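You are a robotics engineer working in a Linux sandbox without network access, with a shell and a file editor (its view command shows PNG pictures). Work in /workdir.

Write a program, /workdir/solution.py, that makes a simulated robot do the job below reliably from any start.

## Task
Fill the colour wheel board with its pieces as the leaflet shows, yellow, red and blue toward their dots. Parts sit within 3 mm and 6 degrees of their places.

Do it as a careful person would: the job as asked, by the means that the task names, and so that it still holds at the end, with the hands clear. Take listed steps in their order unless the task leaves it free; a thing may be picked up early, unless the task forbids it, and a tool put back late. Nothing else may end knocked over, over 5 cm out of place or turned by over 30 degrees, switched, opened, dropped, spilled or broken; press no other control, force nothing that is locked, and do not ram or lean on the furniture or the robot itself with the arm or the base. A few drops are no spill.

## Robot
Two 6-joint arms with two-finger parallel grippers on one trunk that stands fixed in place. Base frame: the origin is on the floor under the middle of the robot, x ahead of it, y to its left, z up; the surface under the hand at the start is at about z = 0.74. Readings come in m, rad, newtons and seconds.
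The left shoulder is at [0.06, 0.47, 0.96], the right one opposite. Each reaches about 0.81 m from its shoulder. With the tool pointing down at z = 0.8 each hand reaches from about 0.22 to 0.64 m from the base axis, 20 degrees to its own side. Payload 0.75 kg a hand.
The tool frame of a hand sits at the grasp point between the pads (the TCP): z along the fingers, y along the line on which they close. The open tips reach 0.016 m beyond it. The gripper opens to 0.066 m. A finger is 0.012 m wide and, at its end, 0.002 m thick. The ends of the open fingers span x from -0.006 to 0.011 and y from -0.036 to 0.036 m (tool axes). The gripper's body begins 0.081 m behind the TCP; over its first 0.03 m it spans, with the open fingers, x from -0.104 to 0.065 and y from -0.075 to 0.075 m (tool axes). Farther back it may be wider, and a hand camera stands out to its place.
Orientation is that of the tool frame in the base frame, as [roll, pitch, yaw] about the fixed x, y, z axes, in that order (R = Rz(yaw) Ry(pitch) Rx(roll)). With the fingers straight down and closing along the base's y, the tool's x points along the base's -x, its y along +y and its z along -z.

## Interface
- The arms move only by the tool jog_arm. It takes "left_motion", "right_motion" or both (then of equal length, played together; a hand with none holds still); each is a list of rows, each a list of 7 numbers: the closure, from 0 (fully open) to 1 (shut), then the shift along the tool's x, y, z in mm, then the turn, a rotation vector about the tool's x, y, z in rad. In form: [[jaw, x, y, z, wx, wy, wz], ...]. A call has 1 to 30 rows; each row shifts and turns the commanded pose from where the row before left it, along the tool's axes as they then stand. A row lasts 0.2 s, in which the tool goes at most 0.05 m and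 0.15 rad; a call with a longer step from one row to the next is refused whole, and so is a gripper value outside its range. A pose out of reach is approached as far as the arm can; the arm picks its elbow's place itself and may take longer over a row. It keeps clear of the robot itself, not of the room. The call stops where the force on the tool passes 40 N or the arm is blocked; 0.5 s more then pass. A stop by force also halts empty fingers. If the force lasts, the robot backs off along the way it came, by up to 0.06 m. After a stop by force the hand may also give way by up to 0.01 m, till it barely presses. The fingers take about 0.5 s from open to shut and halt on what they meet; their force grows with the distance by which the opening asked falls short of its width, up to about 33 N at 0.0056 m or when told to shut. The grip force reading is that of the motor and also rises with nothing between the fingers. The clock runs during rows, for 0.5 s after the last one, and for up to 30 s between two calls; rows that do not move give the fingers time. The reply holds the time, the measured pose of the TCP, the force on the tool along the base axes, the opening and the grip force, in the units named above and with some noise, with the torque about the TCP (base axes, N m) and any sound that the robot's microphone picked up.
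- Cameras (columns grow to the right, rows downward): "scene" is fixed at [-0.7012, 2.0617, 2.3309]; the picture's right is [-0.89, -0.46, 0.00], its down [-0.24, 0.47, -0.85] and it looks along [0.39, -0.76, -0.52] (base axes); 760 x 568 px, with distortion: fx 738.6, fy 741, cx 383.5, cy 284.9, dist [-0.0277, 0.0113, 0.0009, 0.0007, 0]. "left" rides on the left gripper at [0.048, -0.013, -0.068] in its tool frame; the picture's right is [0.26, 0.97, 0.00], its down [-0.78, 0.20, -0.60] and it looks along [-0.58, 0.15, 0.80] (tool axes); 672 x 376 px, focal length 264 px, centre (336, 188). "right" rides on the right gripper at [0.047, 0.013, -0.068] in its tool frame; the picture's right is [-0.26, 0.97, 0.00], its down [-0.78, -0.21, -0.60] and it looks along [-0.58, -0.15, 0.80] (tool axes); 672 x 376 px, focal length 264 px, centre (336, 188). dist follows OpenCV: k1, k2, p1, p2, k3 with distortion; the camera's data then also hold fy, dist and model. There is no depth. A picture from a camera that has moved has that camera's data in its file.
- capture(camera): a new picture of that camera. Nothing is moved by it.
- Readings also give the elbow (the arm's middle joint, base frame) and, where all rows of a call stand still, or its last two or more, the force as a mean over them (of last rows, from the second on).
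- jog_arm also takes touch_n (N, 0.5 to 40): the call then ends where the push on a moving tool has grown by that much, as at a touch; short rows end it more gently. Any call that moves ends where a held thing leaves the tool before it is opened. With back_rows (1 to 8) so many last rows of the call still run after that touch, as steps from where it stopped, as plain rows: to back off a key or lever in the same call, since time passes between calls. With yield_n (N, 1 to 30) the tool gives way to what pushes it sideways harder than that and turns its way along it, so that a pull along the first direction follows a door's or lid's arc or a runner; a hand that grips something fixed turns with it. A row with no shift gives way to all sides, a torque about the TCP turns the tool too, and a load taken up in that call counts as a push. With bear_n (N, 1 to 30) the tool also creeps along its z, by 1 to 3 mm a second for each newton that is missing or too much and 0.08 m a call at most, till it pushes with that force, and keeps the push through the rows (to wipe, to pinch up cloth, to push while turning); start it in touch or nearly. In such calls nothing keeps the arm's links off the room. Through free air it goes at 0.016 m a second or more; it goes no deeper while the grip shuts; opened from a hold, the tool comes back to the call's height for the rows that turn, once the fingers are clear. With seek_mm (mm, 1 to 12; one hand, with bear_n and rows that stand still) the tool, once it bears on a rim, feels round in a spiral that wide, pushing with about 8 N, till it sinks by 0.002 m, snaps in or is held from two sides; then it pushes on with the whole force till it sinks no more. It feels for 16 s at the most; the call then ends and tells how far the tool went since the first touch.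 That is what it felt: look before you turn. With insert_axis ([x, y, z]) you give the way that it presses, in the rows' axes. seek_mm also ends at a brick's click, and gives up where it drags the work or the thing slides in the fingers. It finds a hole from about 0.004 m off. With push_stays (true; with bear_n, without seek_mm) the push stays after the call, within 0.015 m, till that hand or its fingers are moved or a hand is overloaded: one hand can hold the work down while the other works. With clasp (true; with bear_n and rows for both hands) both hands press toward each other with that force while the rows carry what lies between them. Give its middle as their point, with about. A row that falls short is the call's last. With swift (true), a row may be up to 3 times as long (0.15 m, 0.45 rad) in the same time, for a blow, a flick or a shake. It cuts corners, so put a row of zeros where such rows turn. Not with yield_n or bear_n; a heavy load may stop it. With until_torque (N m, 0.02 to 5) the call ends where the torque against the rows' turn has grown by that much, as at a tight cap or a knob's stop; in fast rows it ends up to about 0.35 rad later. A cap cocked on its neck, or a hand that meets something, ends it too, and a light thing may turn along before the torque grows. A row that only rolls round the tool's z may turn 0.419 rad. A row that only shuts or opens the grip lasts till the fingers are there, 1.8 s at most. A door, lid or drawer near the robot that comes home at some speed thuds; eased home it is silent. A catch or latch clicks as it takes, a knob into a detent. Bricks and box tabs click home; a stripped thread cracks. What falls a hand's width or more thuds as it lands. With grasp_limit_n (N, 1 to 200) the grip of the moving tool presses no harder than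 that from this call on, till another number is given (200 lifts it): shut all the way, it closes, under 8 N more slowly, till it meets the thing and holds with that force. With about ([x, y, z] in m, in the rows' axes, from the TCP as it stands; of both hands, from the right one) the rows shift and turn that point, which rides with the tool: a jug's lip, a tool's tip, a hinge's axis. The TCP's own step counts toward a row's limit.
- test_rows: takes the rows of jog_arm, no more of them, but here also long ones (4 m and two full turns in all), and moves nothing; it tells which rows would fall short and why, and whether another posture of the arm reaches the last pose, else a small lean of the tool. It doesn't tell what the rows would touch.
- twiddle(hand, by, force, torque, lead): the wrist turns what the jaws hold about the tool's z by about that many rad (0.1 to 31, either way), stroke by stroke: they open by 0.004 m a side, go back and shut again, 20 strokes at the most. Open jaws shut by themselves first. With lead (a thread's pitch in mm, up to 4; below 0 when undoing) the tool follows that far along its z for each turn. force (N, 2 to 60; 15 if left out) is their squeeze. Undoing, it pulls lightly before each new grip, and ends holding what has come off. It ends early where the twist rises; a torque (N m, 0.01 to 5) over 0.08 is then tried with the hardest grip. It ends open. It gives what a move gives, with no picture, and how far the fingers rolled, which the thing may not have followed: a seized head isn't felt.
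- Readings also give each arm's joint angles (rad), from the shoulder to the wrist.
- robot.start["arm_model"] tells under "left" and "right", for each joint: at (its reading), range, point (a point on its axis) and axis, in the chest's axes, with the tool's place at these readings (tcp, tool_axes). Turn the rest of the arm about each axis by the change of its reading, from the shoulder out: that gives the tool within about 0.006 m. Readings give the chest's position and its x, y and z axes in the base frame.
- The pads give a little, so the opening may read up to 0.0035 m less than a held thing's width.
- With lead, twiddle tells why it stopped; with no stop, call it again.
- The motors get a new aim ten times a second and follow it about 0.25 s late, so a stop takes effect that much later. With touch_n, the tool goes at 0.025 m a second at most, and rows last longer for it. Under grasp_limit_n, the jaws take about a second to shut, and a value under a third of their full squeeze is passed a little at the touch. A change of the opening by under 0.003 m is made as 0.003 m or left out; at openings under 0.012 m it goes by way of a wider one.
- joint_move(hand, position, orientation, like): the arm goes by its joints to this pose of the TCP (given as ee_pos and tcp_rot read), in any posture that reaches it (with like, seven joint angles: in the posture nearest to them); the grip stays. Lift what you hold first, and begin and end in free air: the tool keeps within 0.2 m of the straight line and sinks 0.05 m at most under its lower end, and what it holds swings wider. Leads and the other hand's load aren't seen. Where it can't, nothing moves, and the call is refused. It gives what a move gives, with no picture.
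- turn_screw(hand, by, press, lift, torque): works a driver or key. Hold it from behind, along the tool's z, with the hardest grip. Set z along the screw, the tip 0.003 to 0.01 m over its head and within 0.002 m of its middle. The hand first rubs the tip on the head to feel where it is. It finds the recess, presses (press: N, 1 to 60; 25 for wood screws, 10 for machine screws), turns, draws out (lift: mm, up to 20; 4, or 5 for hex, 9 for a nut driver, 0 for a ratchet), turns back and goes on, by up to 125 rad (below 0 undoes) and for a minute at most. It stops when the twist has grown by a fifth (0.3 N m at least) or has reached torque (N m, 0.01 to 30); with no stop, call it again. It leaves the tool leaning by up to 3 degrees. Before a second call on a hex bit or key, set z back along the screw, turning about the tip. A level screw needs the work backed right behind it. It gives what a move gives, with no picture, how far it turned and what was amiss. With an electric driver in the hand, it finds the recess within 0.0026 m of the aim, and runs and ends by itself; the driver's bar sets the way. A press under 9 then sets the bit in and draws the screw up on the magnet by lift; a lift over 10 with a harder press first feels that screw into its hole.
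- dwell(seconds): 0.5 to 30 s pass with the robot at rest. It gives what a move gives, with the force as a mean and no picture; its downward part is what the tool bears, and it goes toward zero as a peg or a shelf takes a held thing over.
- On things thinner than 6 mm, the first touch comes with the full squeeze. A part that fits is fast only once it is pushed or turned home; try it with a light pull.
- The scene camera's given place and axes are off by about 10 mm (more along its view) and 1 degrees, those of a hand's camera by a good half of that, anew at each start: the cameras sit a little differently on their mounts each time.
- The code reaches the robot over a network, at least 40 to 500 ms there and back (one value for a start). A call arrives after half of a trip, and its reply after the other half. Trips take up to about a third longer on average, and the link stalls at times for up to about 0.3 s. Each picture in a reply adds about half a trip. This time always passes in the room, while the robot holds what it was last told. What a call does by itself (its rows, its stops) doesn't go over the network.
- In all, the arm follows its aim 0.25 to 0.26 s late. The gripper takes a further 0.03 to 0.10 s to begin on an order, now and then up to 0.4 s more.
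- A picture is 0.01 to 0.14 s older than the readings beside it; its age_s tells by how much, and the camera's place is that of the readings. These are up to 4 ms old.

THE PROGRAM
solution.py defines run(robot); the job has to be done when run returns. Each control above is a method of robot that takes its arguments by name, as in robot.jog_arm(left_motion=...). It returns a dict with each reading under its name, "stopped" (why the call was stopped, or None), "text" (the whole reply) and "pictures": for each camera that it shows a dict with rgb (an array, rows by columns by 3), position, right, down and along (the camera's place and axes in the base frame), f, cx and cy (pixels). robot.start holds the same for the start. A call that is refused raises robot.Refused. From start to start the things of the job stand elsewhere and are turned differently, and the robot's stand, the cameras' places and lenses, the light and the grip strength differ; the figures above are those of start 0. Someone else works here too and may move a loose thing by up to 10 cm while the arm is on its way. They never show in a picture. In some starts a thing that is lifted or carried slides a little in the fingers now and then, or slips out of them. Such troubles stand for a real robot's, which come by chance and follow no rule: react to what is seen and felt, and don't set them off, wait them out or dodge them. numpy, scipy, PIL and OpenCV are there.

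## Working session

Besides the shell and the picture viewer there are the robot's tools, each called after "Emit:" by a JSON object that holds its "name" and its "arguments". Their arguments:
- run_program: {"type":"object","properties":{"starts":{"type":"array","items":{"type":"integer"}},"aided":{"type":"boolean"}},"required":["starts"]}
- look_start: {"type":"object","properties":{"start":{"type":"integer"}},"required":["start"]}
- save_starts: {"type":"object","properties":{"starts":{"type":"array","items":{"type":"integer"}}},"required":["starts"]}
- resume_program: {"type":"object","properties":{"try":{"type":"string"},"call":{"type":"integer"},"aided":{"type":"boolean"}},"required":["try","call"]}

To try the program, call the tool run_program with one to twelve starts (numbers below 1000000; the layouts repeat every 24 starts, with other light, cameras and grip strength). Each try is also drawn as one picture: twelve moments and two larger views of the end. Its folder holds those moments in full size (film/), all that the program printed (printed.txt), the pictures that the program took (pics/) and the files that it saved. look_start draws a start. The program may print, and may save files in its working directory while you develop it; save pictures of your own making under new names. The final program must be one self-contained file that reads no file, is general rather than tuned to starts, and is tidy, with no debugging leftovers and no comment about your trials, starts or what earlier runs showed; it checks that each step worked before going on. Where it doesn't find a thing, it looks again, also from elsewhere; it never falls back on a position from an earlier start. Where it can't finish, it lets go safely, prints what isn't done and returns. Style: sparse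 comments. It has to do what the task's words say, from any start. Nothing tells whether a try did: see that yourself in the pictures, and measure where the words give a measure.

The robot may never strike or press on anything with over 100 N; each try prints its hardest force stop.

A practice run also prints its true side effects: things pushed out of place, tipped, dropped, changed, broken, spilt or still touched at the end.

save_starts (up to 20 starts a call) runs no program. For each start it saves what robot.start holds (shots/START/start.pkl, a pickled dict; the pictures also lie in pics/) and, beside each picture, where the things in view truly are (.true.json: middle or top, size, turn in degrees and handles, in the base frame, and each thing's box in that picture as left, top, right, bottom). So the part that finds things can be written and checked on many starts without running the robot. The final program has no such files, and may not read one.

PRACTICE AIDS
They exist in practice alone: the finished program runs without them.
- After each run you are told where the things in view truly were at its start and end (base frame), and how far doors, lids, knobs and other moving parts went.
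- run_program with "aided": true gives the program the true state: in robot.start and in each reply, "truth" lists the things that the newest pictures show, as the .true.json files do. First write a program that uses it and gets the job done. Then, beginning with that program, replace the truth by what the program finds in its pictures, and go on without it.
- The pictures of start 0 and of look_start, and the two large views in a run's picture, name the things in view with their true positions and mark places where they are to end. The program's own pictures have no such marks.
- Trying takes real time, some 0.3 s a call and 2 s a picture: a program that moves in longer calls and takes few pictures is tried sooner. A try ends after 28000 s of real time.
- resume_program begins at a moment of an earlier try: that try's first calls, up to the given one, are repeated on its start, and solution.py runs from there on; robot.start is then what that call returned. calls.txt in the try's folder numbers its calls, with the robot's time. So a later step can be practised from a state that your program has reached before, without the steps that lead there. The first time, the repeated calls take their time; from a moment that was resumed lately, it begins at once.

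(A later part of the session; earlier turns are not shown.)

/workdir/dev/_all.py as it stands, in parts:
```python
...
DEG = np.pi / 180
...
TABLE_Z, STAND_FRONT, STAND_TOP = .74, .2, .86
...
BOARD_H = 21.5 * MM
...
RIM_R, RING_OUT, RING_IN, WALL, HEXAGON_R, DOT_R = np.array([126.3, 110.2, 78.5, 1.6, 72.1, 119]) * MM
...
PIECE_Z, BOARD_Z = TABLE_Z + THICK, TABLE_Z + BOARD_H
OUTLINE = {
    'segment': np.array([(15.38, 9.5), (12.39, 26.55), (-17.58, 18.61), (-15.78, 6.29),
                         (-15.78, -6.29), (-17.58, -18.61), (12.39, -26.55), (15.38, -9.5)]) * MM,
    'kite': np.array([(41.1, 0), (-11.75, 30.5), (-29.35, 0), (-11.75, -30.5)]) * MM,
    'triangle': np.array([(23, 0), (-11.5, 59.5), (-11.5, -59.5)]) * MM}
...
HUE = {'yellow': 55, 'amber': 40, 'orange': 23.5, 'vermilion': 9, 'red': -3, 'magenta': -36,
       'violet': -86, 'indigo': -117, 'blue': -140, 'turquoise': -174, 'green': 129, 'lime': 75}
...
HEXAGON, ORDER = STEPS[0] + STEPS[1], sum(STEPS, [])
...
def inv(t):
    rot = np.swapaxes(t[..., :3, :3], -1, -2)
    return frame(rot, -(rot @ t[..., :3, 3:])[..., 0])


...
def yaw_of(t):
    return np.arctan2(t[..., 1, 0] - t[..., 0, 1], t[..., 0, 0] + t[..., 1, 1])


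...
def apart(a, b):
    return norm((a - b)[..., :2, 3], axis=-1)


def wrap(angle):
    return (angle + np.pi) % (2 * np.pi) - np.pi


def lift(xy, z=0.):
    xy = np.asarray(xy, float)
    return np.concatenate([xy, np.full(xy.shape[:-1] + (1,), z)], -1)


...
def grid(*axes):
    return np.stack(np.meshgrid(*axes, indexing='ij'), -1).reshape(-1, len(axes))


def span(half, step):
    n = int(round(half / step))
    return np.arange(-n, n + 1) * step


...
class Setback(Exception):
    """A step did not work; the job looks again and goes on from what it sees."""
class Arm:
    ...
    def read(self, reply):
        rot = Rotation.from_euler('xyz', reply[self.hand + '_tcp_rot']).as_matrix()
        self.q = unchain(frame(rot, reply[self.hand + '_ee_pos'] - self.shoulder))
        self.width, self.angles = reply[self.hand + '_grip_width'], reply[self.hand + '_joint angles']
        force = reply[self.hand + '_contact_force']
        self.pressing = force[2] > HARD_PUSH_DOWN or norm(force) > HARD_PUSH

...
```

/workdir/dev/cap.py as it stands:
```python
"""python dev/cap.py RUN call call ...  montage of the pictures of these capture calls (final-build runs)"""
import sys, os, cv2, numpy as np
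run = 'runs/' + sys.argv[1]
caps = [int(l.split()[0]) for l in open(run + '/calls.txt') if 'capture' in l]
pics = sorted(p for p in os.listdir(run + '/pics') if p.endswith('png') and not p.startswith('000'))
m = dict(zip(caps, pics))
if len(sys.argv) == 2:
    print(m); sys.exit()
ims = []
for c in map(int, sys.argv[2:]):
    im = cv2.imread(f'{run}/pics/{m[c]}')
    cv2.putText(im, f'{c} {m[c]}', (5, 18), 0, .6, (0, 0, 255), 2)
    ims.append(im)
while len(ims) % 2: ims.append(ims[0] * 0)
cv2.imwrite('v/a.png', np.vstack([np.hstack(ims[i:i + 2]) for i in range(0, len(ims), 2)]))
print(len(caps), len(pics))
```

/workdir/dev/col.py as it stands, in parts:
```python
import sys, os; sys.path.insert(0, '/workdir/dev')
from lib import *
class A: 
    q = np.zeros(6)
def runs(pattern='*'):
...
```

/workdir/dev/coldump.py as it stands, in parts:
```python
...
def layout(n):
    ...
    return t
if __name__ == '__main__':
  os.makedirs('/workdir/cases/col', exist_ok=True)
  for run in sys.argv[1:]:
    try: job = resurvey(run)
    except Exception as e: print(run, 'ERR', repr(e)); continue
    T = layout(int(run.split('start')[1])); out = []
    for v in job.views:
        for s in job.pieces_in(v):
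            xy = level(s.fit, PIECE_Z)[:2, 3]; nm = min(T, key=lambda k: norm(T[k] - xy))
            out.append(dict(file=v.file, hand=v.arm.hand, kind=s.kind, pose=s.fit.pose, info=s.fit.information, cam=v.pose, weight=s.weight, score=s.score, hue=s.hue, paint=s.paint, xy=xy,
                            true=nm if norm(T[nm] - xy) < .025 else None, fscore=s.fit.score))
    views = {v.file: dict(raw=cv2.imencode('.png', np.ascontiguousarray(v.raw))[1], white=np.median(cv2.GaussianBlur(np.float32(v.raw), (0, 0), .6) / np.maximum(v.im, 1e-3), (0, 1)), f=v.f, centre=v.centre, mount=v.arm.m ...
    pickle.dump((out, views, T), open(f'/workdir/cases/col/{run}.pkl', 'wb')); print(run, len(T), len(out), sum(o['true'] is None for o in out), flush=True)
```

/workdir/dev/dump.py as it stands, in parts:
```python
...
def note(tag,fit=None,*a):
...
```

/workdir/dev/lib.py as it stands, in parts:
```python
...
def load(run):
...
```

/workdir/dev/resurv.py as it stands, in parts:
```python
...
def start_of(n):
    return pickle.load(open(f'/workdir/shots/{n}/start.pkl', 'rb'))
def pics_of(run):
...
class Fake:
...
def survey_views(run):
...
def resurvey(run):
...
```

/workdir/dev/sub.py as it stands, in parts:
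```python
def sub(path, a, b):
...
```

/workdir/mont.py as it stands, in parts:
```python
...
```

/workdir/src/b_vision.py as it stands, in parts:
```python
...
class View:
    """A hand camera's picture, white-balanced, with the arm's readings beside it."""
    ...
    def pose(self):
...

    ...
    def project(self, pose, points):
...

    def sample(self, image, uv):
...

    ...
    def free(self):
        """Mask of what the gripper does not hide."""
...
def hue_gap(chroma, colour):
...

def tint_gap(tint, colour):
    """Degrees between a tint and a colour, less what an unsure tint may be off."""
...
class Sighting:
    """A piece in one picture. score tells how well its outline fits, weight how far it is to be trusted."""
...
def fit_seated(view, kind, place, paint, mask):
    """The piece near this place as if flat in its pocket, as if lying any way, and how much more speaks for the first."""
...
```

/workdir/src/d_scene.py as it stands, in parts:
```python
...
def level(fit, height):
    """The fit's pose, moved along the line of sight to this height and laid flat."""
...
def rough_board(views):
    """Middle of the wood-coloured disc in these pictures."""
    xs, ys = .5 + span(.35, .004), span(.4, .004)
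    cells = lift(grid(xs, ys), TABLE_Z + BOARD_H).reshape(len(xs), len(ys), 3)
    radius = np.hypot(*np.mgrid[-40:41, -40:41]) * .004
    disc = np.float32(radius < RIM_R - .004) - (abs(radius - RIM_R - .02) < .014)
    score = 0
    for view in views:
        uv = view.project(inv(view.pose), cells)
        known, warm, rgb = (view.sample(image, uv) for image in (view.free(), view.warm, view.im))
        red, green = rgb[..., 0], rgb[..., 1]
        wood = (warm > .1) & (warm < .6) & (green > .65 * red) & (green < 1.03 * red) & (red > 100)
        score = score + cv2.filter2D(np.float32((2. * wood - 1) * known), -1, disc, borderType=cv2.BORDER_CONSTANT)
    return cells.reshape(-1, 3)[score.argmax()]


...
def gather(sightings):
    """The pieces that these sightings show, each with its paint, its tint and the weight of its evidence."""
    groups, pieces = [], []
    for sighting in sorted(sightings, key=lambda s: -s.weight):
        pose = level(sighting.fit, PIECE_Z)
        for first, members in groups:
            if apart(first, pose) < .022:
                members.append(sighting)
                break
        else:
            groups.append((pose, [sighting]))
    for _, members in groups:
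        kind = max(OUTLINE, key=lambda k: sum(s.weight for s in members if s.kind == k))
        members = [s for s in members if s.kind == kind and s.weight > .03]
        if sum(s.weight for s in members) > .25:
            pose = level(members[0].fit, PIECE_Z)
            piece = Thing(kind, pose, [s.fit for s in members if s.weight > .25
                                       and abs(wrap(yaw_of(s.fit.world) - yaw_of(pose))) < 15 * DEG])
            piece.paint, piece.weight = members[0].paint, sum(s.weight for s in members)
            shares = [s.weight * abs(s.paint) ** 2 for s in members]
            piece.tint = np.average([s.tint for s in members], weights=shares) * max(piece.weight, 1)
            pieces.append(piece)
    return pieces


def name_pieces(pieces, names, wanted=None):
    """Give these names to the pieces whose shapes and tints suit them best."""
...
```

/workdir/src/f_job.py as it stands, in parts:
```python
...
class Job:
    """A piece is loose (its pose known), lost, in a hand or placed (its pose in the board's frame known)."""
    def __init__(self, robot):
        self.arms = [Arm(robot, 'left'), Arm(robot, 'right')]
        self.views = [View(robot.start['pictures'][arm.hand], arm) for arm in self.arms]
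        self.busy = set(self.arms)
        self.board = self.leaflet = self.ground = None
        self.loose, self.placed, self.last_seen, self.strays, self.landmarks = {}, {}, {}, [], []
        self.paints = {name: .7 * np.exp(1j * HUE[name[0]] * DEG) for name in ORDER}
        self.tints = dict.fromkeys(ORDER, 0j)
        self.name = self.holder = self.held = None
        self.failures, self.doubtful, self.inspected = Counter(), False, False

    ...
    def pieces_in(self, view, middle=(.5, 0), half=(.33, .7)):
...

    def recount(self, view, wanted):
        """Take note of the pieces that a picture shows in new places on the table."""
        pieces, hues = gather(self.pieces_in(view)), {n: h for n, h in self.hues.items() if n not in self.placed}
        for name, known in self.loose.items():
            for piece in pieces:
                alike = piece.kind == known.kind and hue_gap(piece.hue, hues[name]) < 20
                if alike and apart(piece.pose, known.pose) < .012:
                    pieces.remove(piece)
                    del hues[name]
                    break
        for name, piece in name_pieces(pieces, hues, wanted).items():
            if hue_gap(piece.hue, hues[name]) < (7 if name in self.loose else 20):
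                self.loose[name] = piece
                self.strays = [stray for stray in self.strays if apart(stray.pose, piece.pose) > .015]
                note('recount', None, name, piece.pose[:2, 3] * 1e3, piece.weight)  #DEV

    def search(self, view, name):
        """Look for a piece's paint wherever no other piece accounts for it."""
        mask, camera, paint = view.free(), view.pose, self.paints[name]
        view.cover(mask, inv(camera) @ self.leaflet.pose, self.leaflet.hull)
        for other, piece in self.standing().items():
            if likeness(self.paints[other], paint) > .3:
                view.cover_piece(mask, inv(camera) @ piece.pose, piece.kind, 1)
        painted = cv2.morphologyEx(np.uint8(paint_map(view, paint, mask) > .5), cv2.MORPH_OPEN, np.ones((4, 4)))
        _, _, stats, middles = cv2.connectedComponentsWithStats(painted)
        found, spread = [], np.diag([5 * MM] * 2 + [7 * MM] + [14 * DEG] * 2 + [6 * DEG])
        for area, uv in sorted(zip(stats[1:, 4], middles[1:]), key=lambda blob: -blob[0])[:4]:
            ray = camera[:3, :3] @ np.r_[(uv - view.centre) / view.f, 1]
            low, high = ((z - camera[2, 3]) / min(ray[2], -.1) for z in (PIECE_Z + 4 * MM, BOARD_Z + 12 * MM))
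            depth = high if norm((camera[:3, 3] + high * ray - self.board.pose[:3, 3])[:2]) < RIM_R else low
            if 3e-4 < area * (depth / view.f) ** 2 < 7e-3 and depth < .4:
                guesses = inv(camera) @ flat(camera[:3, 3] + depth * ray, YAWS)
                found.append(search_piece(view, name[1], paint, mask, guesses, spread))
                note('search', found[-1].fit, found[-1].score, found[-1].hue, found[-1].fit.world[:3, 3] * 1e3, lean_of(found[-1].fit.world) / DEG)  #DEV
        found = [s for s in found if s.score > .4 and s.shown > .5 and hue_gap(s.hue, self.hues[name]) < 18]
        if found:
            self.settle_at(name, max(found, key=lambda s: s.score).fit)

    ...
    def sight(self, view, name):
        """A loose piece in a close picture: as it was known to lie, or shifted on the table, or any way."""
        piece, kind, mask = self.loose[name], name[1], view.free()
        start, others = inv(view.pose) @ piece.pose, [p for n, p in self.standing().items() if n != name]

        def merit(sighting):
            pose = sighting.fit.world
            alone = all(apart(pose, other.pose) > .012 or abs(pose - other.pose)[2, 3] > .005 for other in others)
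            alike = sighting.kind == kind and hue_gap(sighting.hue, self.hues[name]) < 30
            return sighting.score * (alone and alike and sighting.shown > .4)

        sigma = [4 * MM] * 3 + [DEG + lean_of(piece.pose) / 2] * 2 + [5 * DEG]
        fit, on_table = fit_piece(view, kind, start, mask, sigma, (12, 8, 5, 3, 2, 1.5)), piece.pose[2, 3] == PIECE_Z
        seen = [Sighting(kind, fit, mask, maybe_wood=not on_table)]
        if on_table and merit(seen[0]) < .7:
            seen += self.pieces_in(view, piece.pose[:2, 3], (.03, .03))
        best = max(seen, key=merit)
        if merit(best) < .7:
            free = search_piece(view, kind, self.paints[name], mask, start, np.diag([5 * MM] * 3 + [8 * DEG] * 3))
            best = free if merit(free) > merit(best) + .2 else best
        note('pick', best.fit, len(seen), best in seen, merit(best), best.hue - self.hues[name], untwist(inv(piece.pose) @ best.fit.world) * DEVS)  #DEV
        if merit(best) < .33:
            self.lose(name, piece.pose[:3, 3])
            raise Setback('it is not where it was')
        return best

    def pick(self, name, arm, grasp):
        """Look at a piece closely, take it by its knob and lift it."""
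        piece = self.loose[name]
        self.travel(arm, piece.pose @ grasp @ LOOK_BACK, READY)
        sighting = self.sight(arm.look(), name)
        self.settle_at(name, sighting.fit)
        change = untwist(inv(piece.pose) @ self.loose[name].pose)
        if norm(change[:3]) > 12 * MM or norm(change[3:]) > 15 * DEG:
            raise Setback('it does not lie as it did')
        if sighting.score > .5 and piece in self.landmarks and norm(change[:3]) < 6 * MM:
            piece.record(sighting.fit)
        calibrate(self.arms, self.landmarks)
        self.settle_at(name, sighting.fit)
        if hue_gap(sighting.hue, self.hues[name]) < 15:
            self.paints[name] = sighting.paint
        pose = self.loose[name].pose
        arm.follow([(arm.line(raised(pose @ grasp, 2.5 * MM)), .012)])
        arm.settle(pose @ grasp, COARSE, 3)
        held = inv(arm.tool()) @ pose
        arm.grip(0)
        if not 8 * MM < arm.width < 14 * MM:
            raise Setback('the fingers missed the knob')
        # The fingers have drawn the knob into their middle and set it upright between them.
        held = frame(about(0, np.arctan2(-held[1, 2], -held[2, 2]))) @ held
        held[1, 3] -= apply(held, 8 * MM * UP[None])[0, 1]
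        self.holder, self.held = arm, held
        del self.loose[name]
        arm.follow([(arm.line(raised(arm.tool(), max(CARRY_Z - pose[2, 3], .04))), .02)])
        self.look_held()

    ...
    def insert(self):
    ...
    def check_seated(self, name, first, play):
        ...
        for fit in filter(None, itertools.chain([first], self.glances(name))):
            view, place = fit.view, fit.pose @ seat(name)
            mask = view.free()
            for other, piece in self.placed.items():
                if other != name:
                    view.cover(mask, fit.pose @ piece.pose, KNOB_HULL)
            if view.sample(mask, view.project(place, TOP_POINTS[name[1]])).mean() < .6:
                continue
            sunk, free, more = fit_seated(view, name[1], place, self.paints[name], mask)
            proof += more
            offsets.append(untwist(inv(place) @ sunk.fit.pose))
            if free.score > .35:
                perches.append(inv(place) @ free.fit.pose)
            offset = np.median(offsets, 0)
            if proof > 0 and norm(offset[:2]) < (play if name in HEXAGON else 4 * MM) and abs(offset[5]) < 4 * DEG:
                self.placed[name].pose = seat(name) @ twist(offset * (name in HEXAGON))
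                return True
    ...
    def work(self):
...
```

```bash
cd /workdir && python - <<'E'
import sys; sys.path.insert(0,'dev')
from sub import sub
sub('f_job.py', "        self.tints = dict.fromkeys(ORDER, 0j)\n", "        self.tints = {name: .01 * paint for name, paint in self.paints.items()}\n")
sub('f_job.py', '''    def recount(self, view, wanted):
        """Take note of the pieces that a picture shows in new places on the table."""
        pieces, hues = gather(self.pieces_in(view)), {n: h for n, h in self.hues.items() if n not in self.placed}
        for name, known in self.loose.items():
            for piece in pieces:
                alike = piece.kind == known.kind and hue_gap(piece.hue, hues[name]) < 20
                if alike and apart(piece.pose, known.pose) < .012:
                    pieces.remove(piece)
                    del hues[name]
                    break
        for name, piece in name_pieces(pieces, hues, wanted).items():
            if hue_gap(piece.hue, hues[name]) < (7 if name in self.loose else 20):
                self.loose[name] = piece
''', '''    def unlike(self, seen, name):
        """Degrees between what is seen and the piece that goes by this name, whose own colour may be unsure too."""
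        return tint_gap(seen.tint * min(abs(self.tints[name]), 1), name[0]) + 180 * (seen.kind != name[1])

    def confirm(self, sighting):
        """Add a close look at the colour of the piece in work. If it is another colour, deal the names anew."""
        self.tints[self.name] += sighting.score * sighting.tint
        names = [name for name in ORDER if name[1] == self.name[1] and name not in self.placed]
        cost = [[min(abs(self.tints[old]), 1) * tint_gap(self.tints[old], new[0]) ** 2 + 10 * (old != new) for new in names]
                for old in names]
        renamed = {names[i]: names[j] for i, j in zip(*linear_sum_assignment(cost))}
        note('confirm', None, self.name, np.angle(sighting.tint) / DEG - HUE[self.name[0]], abs(sighting.tint), np.angle(self.tints[self.name]) / DEG - HUE[self.name[0]], abs(self.tints[self.name]))  #DEV
        if renamed[self.name] != self.name:
            self.loose, self.last_seen, self.tints, self.paints = (
                {renamed.get(name, name): value for name, value in known.items()}
                for known in (self.loose, self.last_seen, self.tints, self.paints))
            seemed, self.name = self.name[0], renamed[self.name]
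            raise Setback(f'from afar it seemed {seemed}')

    def recount(self, view, wanted):
        """Take note of the pieces that a picture shows in new places on the table."""
        pieces, names = gather(self.pieces_in(view)), [name for name in ORDER if name not in self.placed]
        for name, known in self.loose.items():
            for piece in pieces:
                if self.unlike(piece, name) < 20 and apart(piece.pose, known.pose) < .012:
                    pieces.remove(piece)
                    names.remove(name)
                    break
        for name, piece in name_pieces(pieces, names, wanted).items():
            sure = abs(piece.tint) > .9 and hue_gap(piece.tint, name[0]) < 7
            if sure or (name not in self.loose and tint_gap(piece.tint, name[0]) < 20):
                self.loose[name], self.tints[name] = piece, piece.tint
''')
sub('f_job.py', "found[-1].score, found[-1].hue, ", "found[-1].score, np.angle(found[-1].tint) / DEG, ")
sub('f_job.py', "hue_gap(s.hue, self.hues[name]) < 18]", "tint_gap(s.tint, name[0]) < 18]")
sub('f_job.py', '''            alike = sighting.kind == kind and hue_gap(sighting.hue, self.hues[name]) < 30
            return sighting.score * (alone and alike and sighting.shown > .4)
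''', '''            return sighting.score * (alone and self.unlike(sighting, name) < 30 and sighting.shown > .4)
''')
sub('f_job.py', "best.hue - self.hues[name], ", "")
sub('f_job.py', '''        if hue_gap(sighting.hue, self.hues[name]) < 15:
            self.paints[name] = sighting.paint
''', '''        if self.unlike(sighting, name) < 15:
            self.paints[name] = sighting.paint
        self.confirm(sighting)
''')
E
sed -n '/def check_held/,/def release/p' src/f_job.py; sed -n '/^def fit_seated/,/return sunk/p' src/b_vision.py
```

```text
    def check_held(self, view):
        """See how the piece sits in the fingers; False if it has turned in them."""
        if view.width < 6 * MM:
            raise Setback('it has slipped out of the fingers')
        sighting = fit_held(view, self.name[1], self.paints[self.name], self.held)
        change = untwist(inv(self.held) @ view.arm.mount @ sighting.fit.pose)
        note('held', sighting.fit, sighting.score, change * DEVS, view.width * 1e3)  #DEV
        if sighting.score > .28:
            self.held = view.arm.mount @ sighting.fit.pose
        return sighting.score > .28 and norm(change[3:]) < 10 * DEG

    def look_held(self):
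        view = self.holder.look()
        if not self.check_held(view):
            raise Setback('it does not sit in the fingers as it did')
        return view

    def release(self):
def fit_seated(view, kind, place, paint, mask):
    """The piece near this place as if flat in its pocket, as if lying any way, and how much more speaks for the first."""
    fits = [fit_piece(view, kind, place, mask, [MM, MM, .1 * MM, .1 * DEG, .1 * DEG, DEG], (8, 6, 4, 3, 2, 2), thick)
            for thick in (THICK - POCKET, THICK)]
    sunk = Sighting(kind, max(fits, key=lambda f: f.score), mask)
    right = abs(np.angle(sunk.paint / paint)) < 30 * DEG
    free = search_piece(view, kind, sunk.paint if right and sunk.score > .2 else paint, mask, place @ shift(0, 0, 3 * MM),
                        np.diag([4 * MM] * 3 + [7 * DEG] * 3))
    pose = inv(place) @ free.fit.pose
    heights = apply(pose, lift(OUTLINE[kind]))[:, 2]
    # A level triangle can only be held up by the walls on its outer side.
    afloat = kind == 'triangle' and np.ptp(heights) < 3.5 * MM and pose[0, 3] < 1.5 * MM
    perched = heights.min() > -3 * MM and heights.max() > 4.5 * MM and not afloat
    proof = sunk.score * right - max(.4, perched * (free.score - .1))
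    note('seated', None, proof, sunk.score, untwist(inv(place) @ sunk.fit.pose)[[0, 1, 5]] * (1e3, 1e3, 57), free.score, untwist(inv(place) @ free.fit.pose) * DEVS)  #DEV
    return sunk, free, proof
```

```bash
cd /workdir && python - <<'E'
import sys; sys.path.insert(0,'dev')
from sub import sub
sub('f_job.py', '''            self.held = view.arm.mount @ sighting.fit.pose
        return sighting.score > .28''', '''            self.held = view.arm.mount @ sighting.fit.pose
            self.confirm(sighting)
        return sighting.score > .28''')
sub('b_vision.py', '''def fit_seated(view, kind, place, paint, mask):
    """The piece near this place as if flat in its pocket, as if lying any way, and how much more speaks for the first."""
''', '''def fit_seated(view, name, place, paint, mask):
    """The piece near this place as if flat in its pocket, as if lying any way, and how much more speaks for the first."""
    colour, kind = name
''')
sub('b_vision.py', "right = abs(np.angle(sunk.paint / paint)) < 30 * DEG", "right = tint_gap(sunk.tint, colour) < 30")
sub('f_job.py', "fit_seated(view, name[1], place,", "fit_seated(view, name, place,")
E
cat > dev/col3.py <<'E'
from col import *
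import types
np.seterr(all='ignore')
gains = [1, 1.25, 1.5]; tot = {g: [] for g in gains}
for run, out, V, T in runs(sys.argv[1] if len(sys.argv) > 1 else '*'):
    line = ''
    for g in gains:
        W = V
        if g > 1:
            W = {}
            for k, v in V.items():
                a = A(); a.__dict__.update(v.arm.__dict__)
                W[k] = View(dict(rgb=np.clip(v.raw * g, 0, 255), f=v.f, cx=v.centre[0] + .5, cy=v.centre[1] + .5), a); W[k].mask = v.mask
        S = []
        for o in out:
            v = W[o['file']]; v.arm.tool = (lambda c: lambda q: c)(o['cam'] @ inv(v.arm.mount))
            fit = types.SimpleNamespace(view=v, pose=o['pose'], score=o['fscore'], world=o['cam'] @ o['pose'], information=o['info'])
            s = Sighting(o['kind'], fit, v.mask); s.weight = o['weight']; S.append(s)
        named = name_pieces(gather(S), ORDER)
        bad = [n[0] for n in T if n in named and norm(named[n].pose[:2, 3] - T[n]) > .03]; miss = [n for n in ORDER if n not in named]
        for n, p in named.items():
            if n in T and n[0] not in bad: tot[g].append((n[0], wrap(np.angle(p.tint) - HUE[n[0]] * DEG) / DEG, abs(p.tint)))
        if bad or miss: line += f' gain {g}: wrong {[(b, round(abs(named[b, "segment"].tint), 2)) for b in bad]} missing {miss}'
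    if line: print(run, line, flush=True)
for g in gains:
    print('gain', g)
    for col in HUE:
        a = np.array([r[1:] for r in tot[g] if r[0] == col]); m = a[:, 1] > .5
        print('  %-10s sure %d/%d' % (col, m.sum(), len(a)), np.percentile(a[m, 0], [0, 10, 50, 90, 100]).round(1)) if g == 1 or col in ('red','vermilion','orange','amber','yellow','lime') else None
E
export OMP_NUM_THREADS=1; python dev/coldump.py 029_start2172 2>&1 | tail -2; cd dev; python col3.py
```

```text
                                                                                                                                                        ^^^^^
AttributeError: 'Sighting' object has no attribute 'hue'
030_start4950  gain 1: wrong [] missing [('red', 'kite')] gain 1.25: wrong [] missing [('red', 'kite')] gain 1.5: wrong [] missing [('red', 'kite')]
030_start5250  gain 1.5: wrong [('yellow', np.float64(0.08)), ('green', np.float64(0.03))] missing [('amber', 'segment')]
gain 1
  yellow     sure 104/106 [-3.9 -2.9 -2.1 -0.6  0.1]
  amber      sure 53/53 [-3.1 -2.3 -0.6  1.1  2. ]
  orange     sure 104/106 [-4.1 -2.7 -0.9  0.8  2.1]
  vermilion  sure 53/53 [-3.5 -2.  -0.4  0.8  3.3]
  red        sure 105/105 [-2.3 -0.6  0.8  1.6  2.8]
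  magenta    sure 53/53 [-4.7 -2.   0.2  1.9  3.2]
  violet     sure 64/64 [-9.5 -1.9  1.1  3.   5.9]
  indigo     sure 53/53 [-4.5 -2.6 -0.7  0.6  2. ]
  blue       sure 106/106 [-3.1 -1.8 -0.2  1.4  2.8]
  turquoise  sure 53/53 [-2.8 -2.1 -1.   1.3  4.1]
  green      sure 53/53 [-8.3 -4.8 -2.6  2.1  4.8]
  lime       sure 52/53 [-2.8 -1.4  0.8  3.1  6.8]
gain 1.25
  yellow     sure 99/106 [-5.2 -3.6 -2.3 -1.2 -0.1]
  amber      sure 45/53 [-4.4 -3.9 -2.1 -1.   0.1]
  orange     sure 89/106 [-5.5 -4.6 -2.9 -1.1  0. ]
  vermilion  sure 51/53 [-5.4 -3.5 -1.4 -0.1  2.5]
  red        sure 104/105 [-4.  -1.3  0.1  1.   2.6]
  lime       sure 52/53 [-0.4  0.4  2.3  6.  10.9]
gain 1.5
  yellow     sure 75/104 [-5.5 -4.3 -2.1 -0.3  1.6]
  amber      sure 35/52 [-5.9 -5.  -3.1 -0.9  0.3]
  orange     sure 73/106 [-6.7 -5.5 -3.6 -1.2  0.1]
  vermilion  sure 46/53 [-5.8 -4.1 -2.3 -0.8  5.6]
  red        sure 96/105 [-3.6 -2.2 -0.5  0.8  2.1]
  lime       sure 46/53 [-1.3  0.8  4.2  8.3  9.5]
```

```bash
cd /workdir && python - <<'E'
import re
s=open('dev/coldump.py').read().replace('hue=s.hue, ','hue=np.angle(s.tint)/DEG, '); open('dev/coldump.py','w').write(s)
s=open('dev/resurv.py').read()
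s=s[:s.index("if __name__")]+'''if __name__ == '__main__':
    gain = float(sys.argv[2]) if len(sys.argv) > 2 else 1
    _vi = View.__init__
    def vi(s, p, a): _vi(s, dict(p, rgb=np.clip(np.float32(p['rgb']) * gain, 0, 255)), a)
    View.__init__ = vi
    job = resurvey(sys.argv[1]); S = [s for v in job.views for s in job.pieces_in(v)]
    print('board', job.board.pose[:2, 3] * 1e3, len(job.board.records))
    pieces = gather(S); named = {id(p): n for n, p in name_pieces(pieces, ORDER).items()}
    for p in sorted(pieces, key=lambda p: (p.kind, np.angle(p.tint))):
        print(p.kind, (p.pose[:2, 3] * 1e3).round(), 'hue %.1f sure %.2f w %.2f' % (np.angle(p.tint) / DEG, abs(p.tint), p.weight), named.get(id(p)))
    if len(sys.argv) > 3:
        for s in S:
            if norm(level(s.fit, PIECE_Z)[:2, 3] * 1e3 - eval(sys.argv[3])) < 40: print(s.fit.view.file, s.kind, '%.2f %.2f %.0f %.2f' % (s.score, s.weight, np.angle(s.tint) / DEG, abs(s.paint)), level(s.fit, PIECE_Z)[:2, 3] * 1e3)
'''
open('dev/resurv.py','w').write(s)
E
export OMP_NUM_THREADS=1; (python dev/resurv.py 030_start4950 1 "(729,398)" | grep -v segment > v/1.txt; python dev/resurv.py 029_start2172 >> v/1.txt) & python dev/resurv.py 030_start5250 1.5; wait; cat v/1.txt; python dev/cap.py 030_start4950 11 13 15 17 19 21
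```

```text
board [546.14  51.79] 11
kite [603. 216.] hue -141.8 sure 4.61 w 4.61 ('blue', 'kite')
kite [599. 352.] hue 53.1 sure 5.28 w 6.09 ('yellow', 'kite')
triangle [ 610. -241.] hue -82.8 sure 5.84 w 5.84 ('violet', 'triangle')
triangle [ 523. -317.] hue 23.5 sure 3.64 w 3.64 ('orange', 'triangle')
triangle [ 575. -165.] hue 125.4 sure 5.08 w 5.09 ('green', 'triangle')
043_left.png kite 0.62 0.39 -1 0.68 [728.13 404.93]
048_left.png kite 0.77 0.59 -1 0.72 [730.02 406.21]
030_left.png kite 0.61 0.23 -1 0.63 [727.07 402.14]
board [495.64  58.51] 10
kite [563. 266.] hue -140.2 sure 4.29 w 4.58 ('blue', 'kite')
kite [514. 415.] hue -3.6 sure 4.12 w 4.12 ('red', 'kite')
kite [427. 327.] hue 55.4 sure 0.93 w 3.53 ('yellow', 'kite')
segment [363. 405.] hue -169.7 sure 1.93 w 1.93 ('turquoise', 'segment')
segment [432. -99.] hue -139.6 sure 4.46 w 4.47 ('blue', 'segment')
segment [344. 501.] hue -117.7 sure 1.00 w 0.88 ('indigo', 'segment')
segment [ 493. -461.] hue -80.8 sure 1.73 w 1.73 ('violet', 'segment')
segment [357. -51.] hue -39.7 sure 3.32 w 3.32 ('magenta', 'segment')
segment [ 378. -297.] hue -2.2 sure 3.34 w 3.34 ('red', 'segment')
segment [ 460. -377.] hue 9.5 sure 3.46 w 3.76 ('vermilion', 'segment')
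segment [418. 239.] hue 20.6 sure 2.81 w 4.44 ('orange', 'segment')
segment [346. 303.] hue 39.5 sure 1.91 w 2.76 ('amber', 'segment')
segment [692. 388.] hue 53.5 sure 2.27 w 2.27 ('yellow', 'segment')
segment [431. 455.] hue 78.3 sure 0.42 w 2.13 ('lime', 'segment')
segment [ 691. -410.] hue 121.0 sure 2.38 w 2.38 ('green', 'segment')
triangle [ 565. -164.] hue -84.2 sure 4.64 w 4.65 ('violet', 'triangle')
triangle [ 540. -305.] hue 24.2 sure 0.32 w 1.93 ('orange', 'triangle')
triangle [545. -88.] hue 123.1 sure 2.20 w 2.20 ('green', 'triangle')
155 155Traceback (most recent call last):
  File "/workdir/dev/resurv.py", line 48, in <module>
    job = resurvey(sys.argv[1]); S = [s for v in job.views for s in job.pieces_in(v)]
  File "/workdir/dev/resurv.py", line 40, in resurvey
    job.views = wide + close; job.find_board(close + wide)
                              ~~~~~~~~~~~~~~^^^^^^^^^^^^^^
  File "/workdir/dev/_all.py", line 1289, in find_board
    raise Setback('the board and its dots were not found')
lib.Setback: the board and its dots were not found
```

View /workdir/v/a.png

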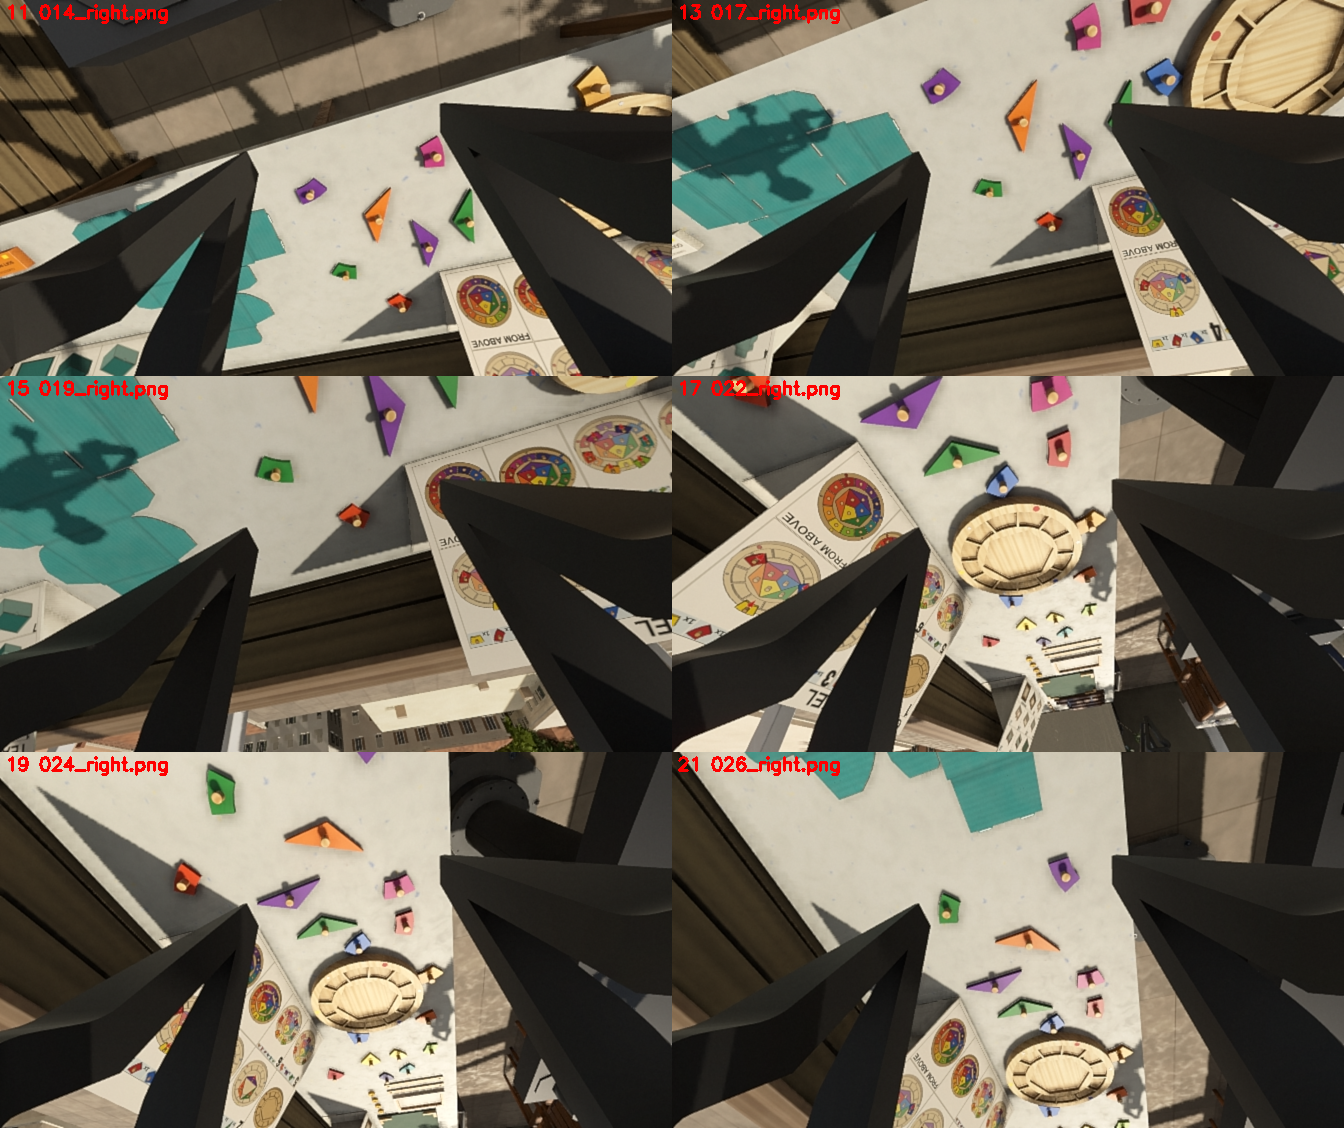

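```bash
cd /workdir && export OMP_NUM_THREADS=1; python dev/resurv.py 030_start5250 1.25 > v/1.txt 2>&1 & python dev/resurv.py 030_start4950 1 "(729,398)" | grep -E "\[7[0-9][0-9]\.|None|png"; wait; cat v/1.txt; python - <<'E'
import cv2,numpy as np,glob
fs=[f for f in sorted(glob.glob('runs/030_start4950/pics/*left.png')) if 30<=int(f.split('/')[-1][:3])<=52]
print(fs[3:]); ims=[cv2.imread(f) for f in fs[3:9]]
cv2.imwrite('v/a.png',np.vstack([np.hstack(ims[i:i+2]) for i in (0,2,4)]))
E
```

```text
segment [728. 406.] hue -0.7 sure 1.82 w 1.82 None
000_left segment 0.65 0.30 -0 0.69 [729.34 407.59]
022_right.png segment 0.82 0.37 -0 0.38 [727.57 401.7 ]
024_right.png segment 0.81 0.35 -1 0.35 [727.45 399.11]
038_left.png segment 0.68 0.38 -1 0.73 [728.16 406.63]
041_left.png segment 0.66 0.41 -1 0.72 [727.51 405.69]
043_left.png kite 0.62 0.39 -1 0.68 [728.13 404.93]
048_left.png kite 0.77 0.59 -1 0.72 [730.02 406.21]
030_left.png kite 0.61 0.23 -1 0.63 [727.07 402.14]
Traceback (most recent call last):
  File "/workdir/dev/resurv.py", line 48, in <module>
    job = resurvey(sys.argv[1]); S = [s for v in job.views for s in job.pieces_in(v)]
  File "/workdir/dev/resurv.py", line 40, in resurvey
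    job.views = wide + close; job.find_board(close + wide)
                              ~~~~~~~~~~~~~~^^^^^^^^^^^^^^
  File "/workdir/dev/_all.py", line 1289, in find_board
    raise Setback('the board and its dots were not found')
lib.Setback: the board and its dots were not found
['runs/030_start4950/pics/038_left.png', 'runs/030_start4950/pics/041_left.png', 'runs/030_start4950/pics/043_left.png', 'runs/030_start4950/pics/046_left.png', 'runs/030_start4950/pics/048_left.png', 'runs/030_start4950/pics/050_left.png']
```

View /workdir/v/a.png

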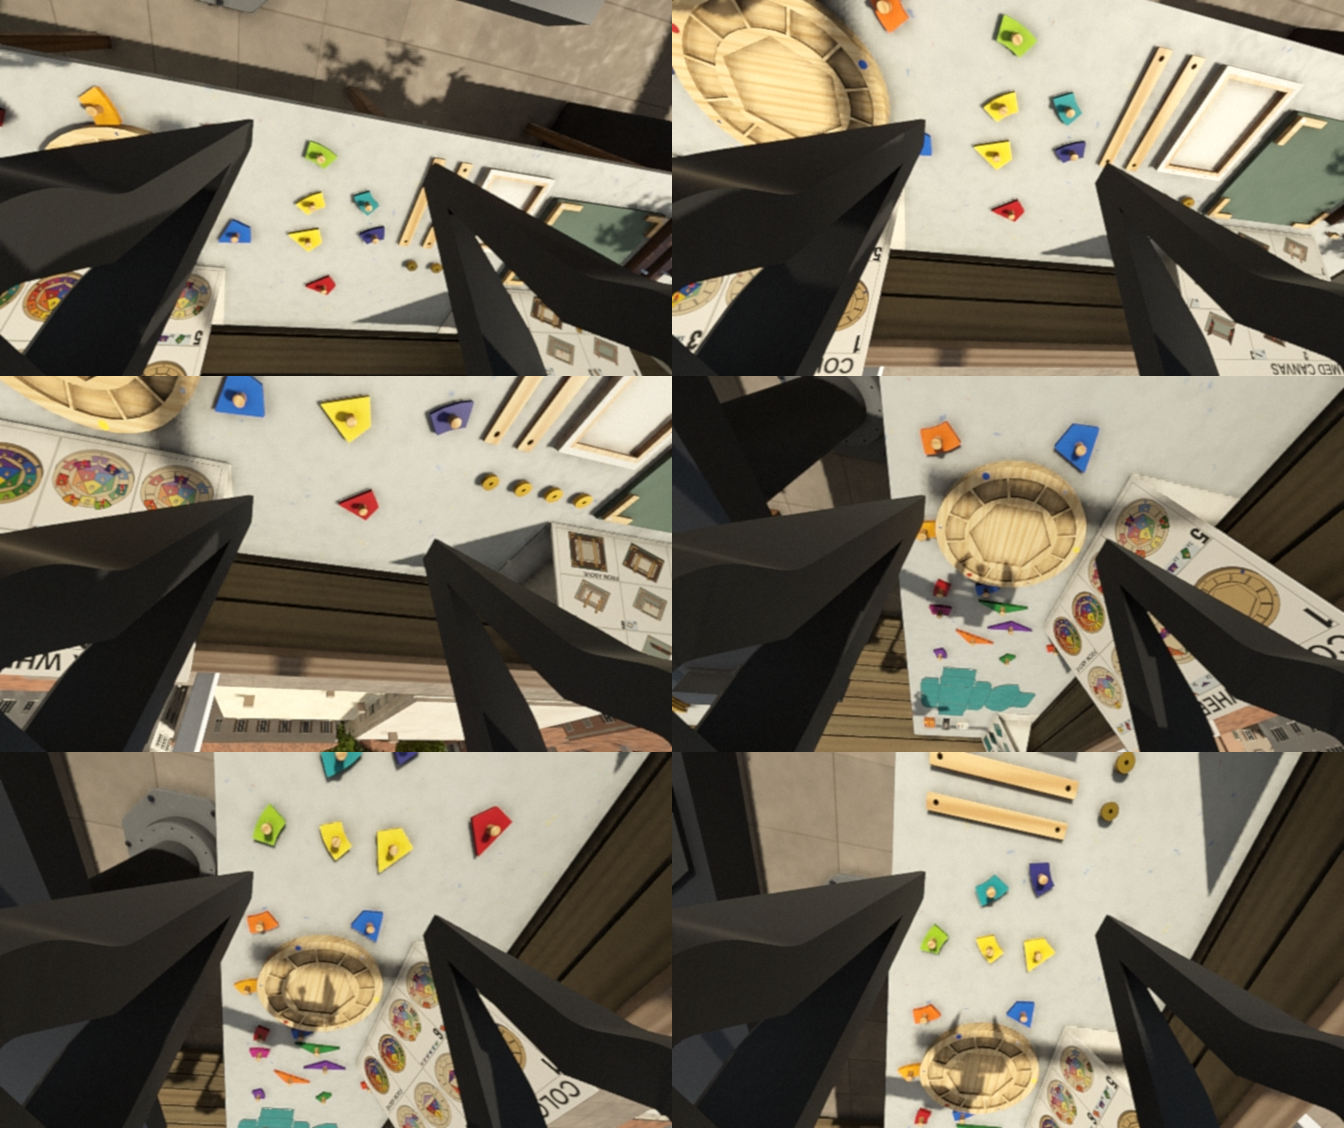

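```bash
cd /workdir && export OMP_NUM_THREADS=1; cat > dev/kind.py <<'E'
import sys,glob,pickle,numpy as np
from numpy.linalg import norm
R=[];G={}
for f in sorted(glob.glob('/workdir/cases/col/*.pkl')):
    out,_,T=pickle.load(open(f,'rb'))
    for o in out:
        if o['true'] and o['weight']>.03:
            d=norm(o['pose'][:3,3]); R.append((d,o['kind']==o['true'][1],o['weight'])); G.setdefault((f,o['true']),[]).append((d,o['kind']==o['true'][1],o['weight']))
R=np.array(R)
for a,b in zip([0,.25,.3,.35,.4,.45,.5,.6,.7],[.25,.3,.35,.4,.45,.5,.6,.7,2]):
    m=(R[:,0]>=a)&(R[:,0]<b); print(a,b,m.sum(),'wrong %.3f'%(1-np.average(R[m,1],weights=R[m,2])))
for p in (0,2,3,4,6):
    print(p,np.sort([np.average([g[1] for g in v],weights=[g[2]/g[0]**p for g in v]) for v in G.values()])[:8].round(2))
E
python dev/kind.py; cat > dev/brd.py <<'E'
from resurv import *
import lib
gain=float(sys.argv[2]); _vi = View.__init__
def vi(s, p, a): _vi(s, dict(p, rgb=np.clip(np.float32(p['rgb']) * gain, 0, 255)), a)
View.__init__ = vi
seen={}; sb=lib.search_board
def spy(view,*a):
    f=sb(view,*a)
    if f and (view not in seen or f.support>seen[view].support): seen[view]=f
    return f
lib.search_board=spy
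job,_=survey_views(sys.argv[1]); print('rough',rough_board(job.views))
try: job=resurvey(sys.argv[1]); print(job.board.pose[:2,3],yaw_of(job.board.pose),len(job.board.records))
except Setback as e: print(e)
print(' '.join(f'{v.arm.hand[0]}{f.score:.2f}/{f.support:.0f}' for v,f in seen.items()))
E
cd dev; python brd.py 030_start5250 1 > ../v/1.txt & python brd.py 030_start5250 1.25; wait; cat ../v/1.txt
```

```text
0 0.25 4 wrong 0.000
0.25 0.3 52 wrong 0.000
0.3 0.35 416 wrong 0.000
0.35 0.4 747 wrong 0.003
0.4 0.45 1697 wrong 0.001
0.45 0.5 1194 wrong 0.002
0.5 0.6 989 wrong 0.013
0.6 0.7 422 wrong 0.071
0.7 2 1241 wrong 0.187
0 [0.4  0.66 0.67 0.69 0.69 0.69 0.71 0.72]
2 [0.55 0.74 0.8  0.84 0.85 0.86 0.87 0.87]
3 [0.62 0.76 0.84 0.87 0.88 0.9  0.91 0.92]
4 [0.67 0.77 0.88 0.89 0.9  0.93 0.93 0.94]
6 [0.75 0.78 0.88 0.92 0.92 0.93 0.95 0.95]
rough [0.71 0.04 0.76]
the board and its dots were not found
l0.33/216 l0.24/93 l0.21/51 r0.20/142 r0.24/110 r0.19/46 l0.27/101
rough [ 0.5  -0.02  0.76]
[ 0.5 -0. ] -0.00444778236608955 11
l0.67/278 l0.72/259 l0.78/473 r0.65/246 r0.63/268 r0.67/389 l0.66/289 r0.58/198 l0.74/232 l0.63/310 r0.64/354
```

```bash
cd /workdir && export OMP_NUM_THREADS=1; python - <<'E'
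import sys; sys.path.insert(0,'dev')
from sub import sub
sub('d_scene.py', '''        kind = max(OUTLINE, key=lambda k: sum(s.weight for s in members if s.kind == k))
''', '''        # From afar a kite may pass for a segment.
        kind = max(OUTLINE, key=lambda k: sum(s.weight / norm(s.fit.pose[:3, 3]) ** 4 for s in members if s.kind == k))
''')
E
cat > dev/rough.py <<'E'
from resurv import *
BOARD={0:(445,-100),1:(495,-50),2:(495,0),3:(495,-50),4:(495,50),5:(495,50),6:(545,50),7:(545,-50),8:(445,50),9:(495,0),10:(445,0),11:(495,-50),12:(495,50),13:(495,50),14:(545,0),15:(495,50),16:(495,50),17:(445,100),18:(495,0),19:(495,50),20:(445,0),21:(545,0),22:(395,50),23:(445,-100)}
def rough2(views):
    xs, ys = .48 + span(.17, .004), span(.4, .004)
    X, Y = .48 + span(.17 + .16, .004), span(.4, .004)
    cells = lift(grid(X, Y), BOARD_Z).reshape(len(X), len(Y), 3)
    radius = np.hypot(*np.mgrid[-40:41, -40:41]) * .004
    disc = np.float32(radius < RIM_R - .004) - (abs(radius - RIM_R - .02) < .014)
    score = 0
    for view in views:
        uv = view.project(inv(view.pose), cells)
        known, warm, rgb, blank = (view.sample(image, uv) for image in (view.free(), view.warm, view.im, view.blank))
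        red, green = rgb[..., 0], rgb[..., 1]
        wood = (warm > .1) & (warm < .6) & (green > .65 * red) & (green < (1.03 + .1 * blank) * red) & (red > 100)
        score = score + cv2.filter2D(np.float32(np.where(wood, 1, .9 * blank - 1) * known), -1, disc, borderType=cv2.BORDER_CONSTANT)
    return cells[40:-40].reshape(-1, 3)[score[40:-40].argmax()]
E={}
for d in sorted(map(int,os.listdir('/workdir/shots'))):
    job=Job(Fake(d))
    for g in (1,1.25,1.5):
        for a in job.arms: a.white=np.ones(3,np.float32)
        V=[View(dict(a.robot.start['pictures'][a.hand],rgb=np.clip(np.float32(a.robot.start['pictures'][a.hand]['rgb'])*g,0,255)),a) for a in job.arms]
        for f in (rough_board,rough2): E.setdefault((g,f.__name__),[]).append((round(norm(f(V)[:2]*1e3-BOARD[d%24])),d))
for k,e in E.items(): print(k,np.median([x[0] for x in e]),sum(x[0]>55 for x in e),sorted(e)[-8:])
E
cd dev; python rough.py
```

```text
(1, 'rough_board') 13.0 1 [(36, 2536), (36, 6011), (36, 6035), (39, 6031), (40, 6007), (40, 6064), (48, 6040), (60, 6016)]
(1, 'rough2') 13.0 1 [(36, 16), (36, 6011), (36, 6035), (39, 6031), (40, 6007), (40, 6064), (48, 6040), (60, 6016)]
(1.25, 'rough_board') 15.0 21 [(294, 4875), (317, 6064), (326, 2172), (338, 6052), (359, 6051), (361, 16), (401, 6074), (420, 6086)]
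(1.25, 'rough2') 14.0 4 [(36, 6083), (38, 3023), (41, 6020), (53, 6040), (57, 4), (60, 6016), (140, 5250), (290, 6051)]
(1.5, 'rough_board') 23.0 58 [(432, 22), (447, 5250), (448, 2415), (453, 6046), (453, 6049), (469, 6083), (489, 4), (513, 6023)]
(1.5, 'rough2') 14.0 16 [(170, 6051), (175, 6041), (209, 6017), (233, 3382), (261, 12), (297, 21), (297, 6064), (307, 6086)]
```

```bash
cd /workdir && export OMP_NUM_THREADS=1; python - <<'E'
import sys; sys.path.insert(0,'dev')
from sub import sub
sub('d_scene.py', '''    """Middle of the wood-coloured disc in these pictures."""
    xs, ys = .5 + span(.35, .004), span(.4, .004)
    cells = lift(grid(xs, ys), TABLE_Z + BOARD_H).reshape(len(xs), len(ys), 3)
''', '''    """Middle of the wood-coloured disc that these pictures show within the hands' reach."""
    xs, ys = .48 + span(.33, .004), span(.4, .004)
    cells = lift(grid(xs, ys), BOARD_Z).reshape(len(xs), len(ys), 3)
''')
sub('d_scene.py', '''        known, warm, rgb = (view.sample(image, uv) for image in (view.free(), view.warm, view.im))
        red, green = rgb[..., 0], rgb[..., 1]
        wood = (warm > .1) & (warm < .6) & (green > .65 * red) & (green < 1.03 * red) & (red > 100)
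        score = score + cv2.filter2D(np.float32((2. * wood - 1) * known), -1, disc, borderType=cv2.BORDER_CONSTANT)
    return cells.reshape(-1, 3)[score.argmax()]
''', '''        known, blank, warm, rgb = (view.sample(image, uv) for image in (view.free(), view.blank, view.warm, view.im))
        red, green = rgb[..., 0], rgb[..., 1]
        wood = (warm > .1) & (warm < .6) & (green > .65 * red) & (green < (1.03 + .1 * blank) * red) & (red > 100)
        votes = np.float32(np.where(wood, 1, .9 * blank - 1) * known)
        score = score + cv2.filter2D(votes, -1, disc, borderType=cv2.BORDER_CONSTANT)
    return cells[40:-40].reshape(-1, 3)[score[40:-40].argmax()]
''')
E
cat > dev/whole.py <<'E'
from coldump import *
gain = float(sys.argv[1]); _vi = View.__init__
def vi(s, p, a): _vi(s, dict(p, rgb=np.clip(np.float32(p['rgb']) * gain, 0, 255)), a)
View.__init__ = vi
for run in sys.argv[2:]:
    T = layout(int(run.split('start')[1]))
    try: job = resurvey(run)
    except Setback as e: print(run, gain, e); continue
    pieces = gather([s for v in job.views for s in job.pieces_in(v)]); named = name_pieces(pieces, ORDER)
    print(run, gain, 'board', (job.board.pose[:2, 3] * 1e3).round(), round(yaw_of(job.board.pose) / DEG), ''.join(r[0].hand[0] for r in job.board.records), 'extra', len(pieces) - len(named),
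          'wrong', [(n, round(abs(named[n].tint), 2)) for n in T if n in named and norm(named[n].pose[:2, 3] - T[n]) > .03], 'missing', [n for n in ORDER if n not in named], flush=True)
E
cd dev; python whole.py 1.25 030_start5250 029_start2172 020_start240 030_start5025 020_start981 029_start3140 030_start4875 030_start4800 029_start3382 > ../v/1.txt & python whole.py 1 030_start5250 030_start4950 020_start240;  python whole.py 1.5 030_start5100 030_start5175 029_start3382 030_start5325;  python whole.py .65 030_start5100 019_start69; wait; cat ../v/1.txt
```

```text
030_start5250 1.0 board [498.  -1.] 0 lllrrrlrllr extra 0 wrong [] missing []
030_start4950 1.0 board [546.  52.] 0 rrrllllrlll extra 0 wrong [] missing []
020_start240 1.0 board [ 441. -103.] 0 lllrrrlrrrr extra 0 wrong [] missing []
030_start5100 1.5 board [495.  59.] 1 rrrllllrll extra 0 wrong [] missing []
030_start5175 1.5 board [499.  52.] 0 lllrrrlll extra 0 wrong [] missing []
029_start3382 1.5 the board and its dots were not found
030_start5325 1.5 board [545.  -1.] 0 lllrrrlrlr extra 0 wrong [] missing []
030_start5100 0.65 board [495.  58.] 1 rrrllllrll extra 0 wrong [] missing []
019_start69 0.65 board [545.  -1.] 0 rrrllllrrl extra 0 wrong [] missing []
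030_start5250 1.25 the board and its dots were not found
029_start2172 1.25 board [500.  56.] 1 rrrllllr extra 0 wrong [] missing []
020_start240 1.25 board [ 440. -104.] 0 lllrrrlrrr extra 0 wrong [] missing []
030_start5025 1.25 board [500.  -4.] 0 llllrlr extra 0 wrong [] missing []
020_start981 1.25 board [547.   1.] 0 lllrrrlrlr extra 0 wrong [] missing []
029_start3140 1.25 board [451.  -0.] 0 rrrllllrrll extra 0 wrong [] missing []
030_start4875 1.25 board [501. -50.] 0 lllrrrlr extra 0 wrong [] missing []
030_start4800 1.25 board [ 439. -102.] 0 lllrrrlrrrr extra 0 wrong [] missing []
029_start3382 1.25 board [391.  50.] 0 lllrlrlll extra 0 wrong [] missing []
```

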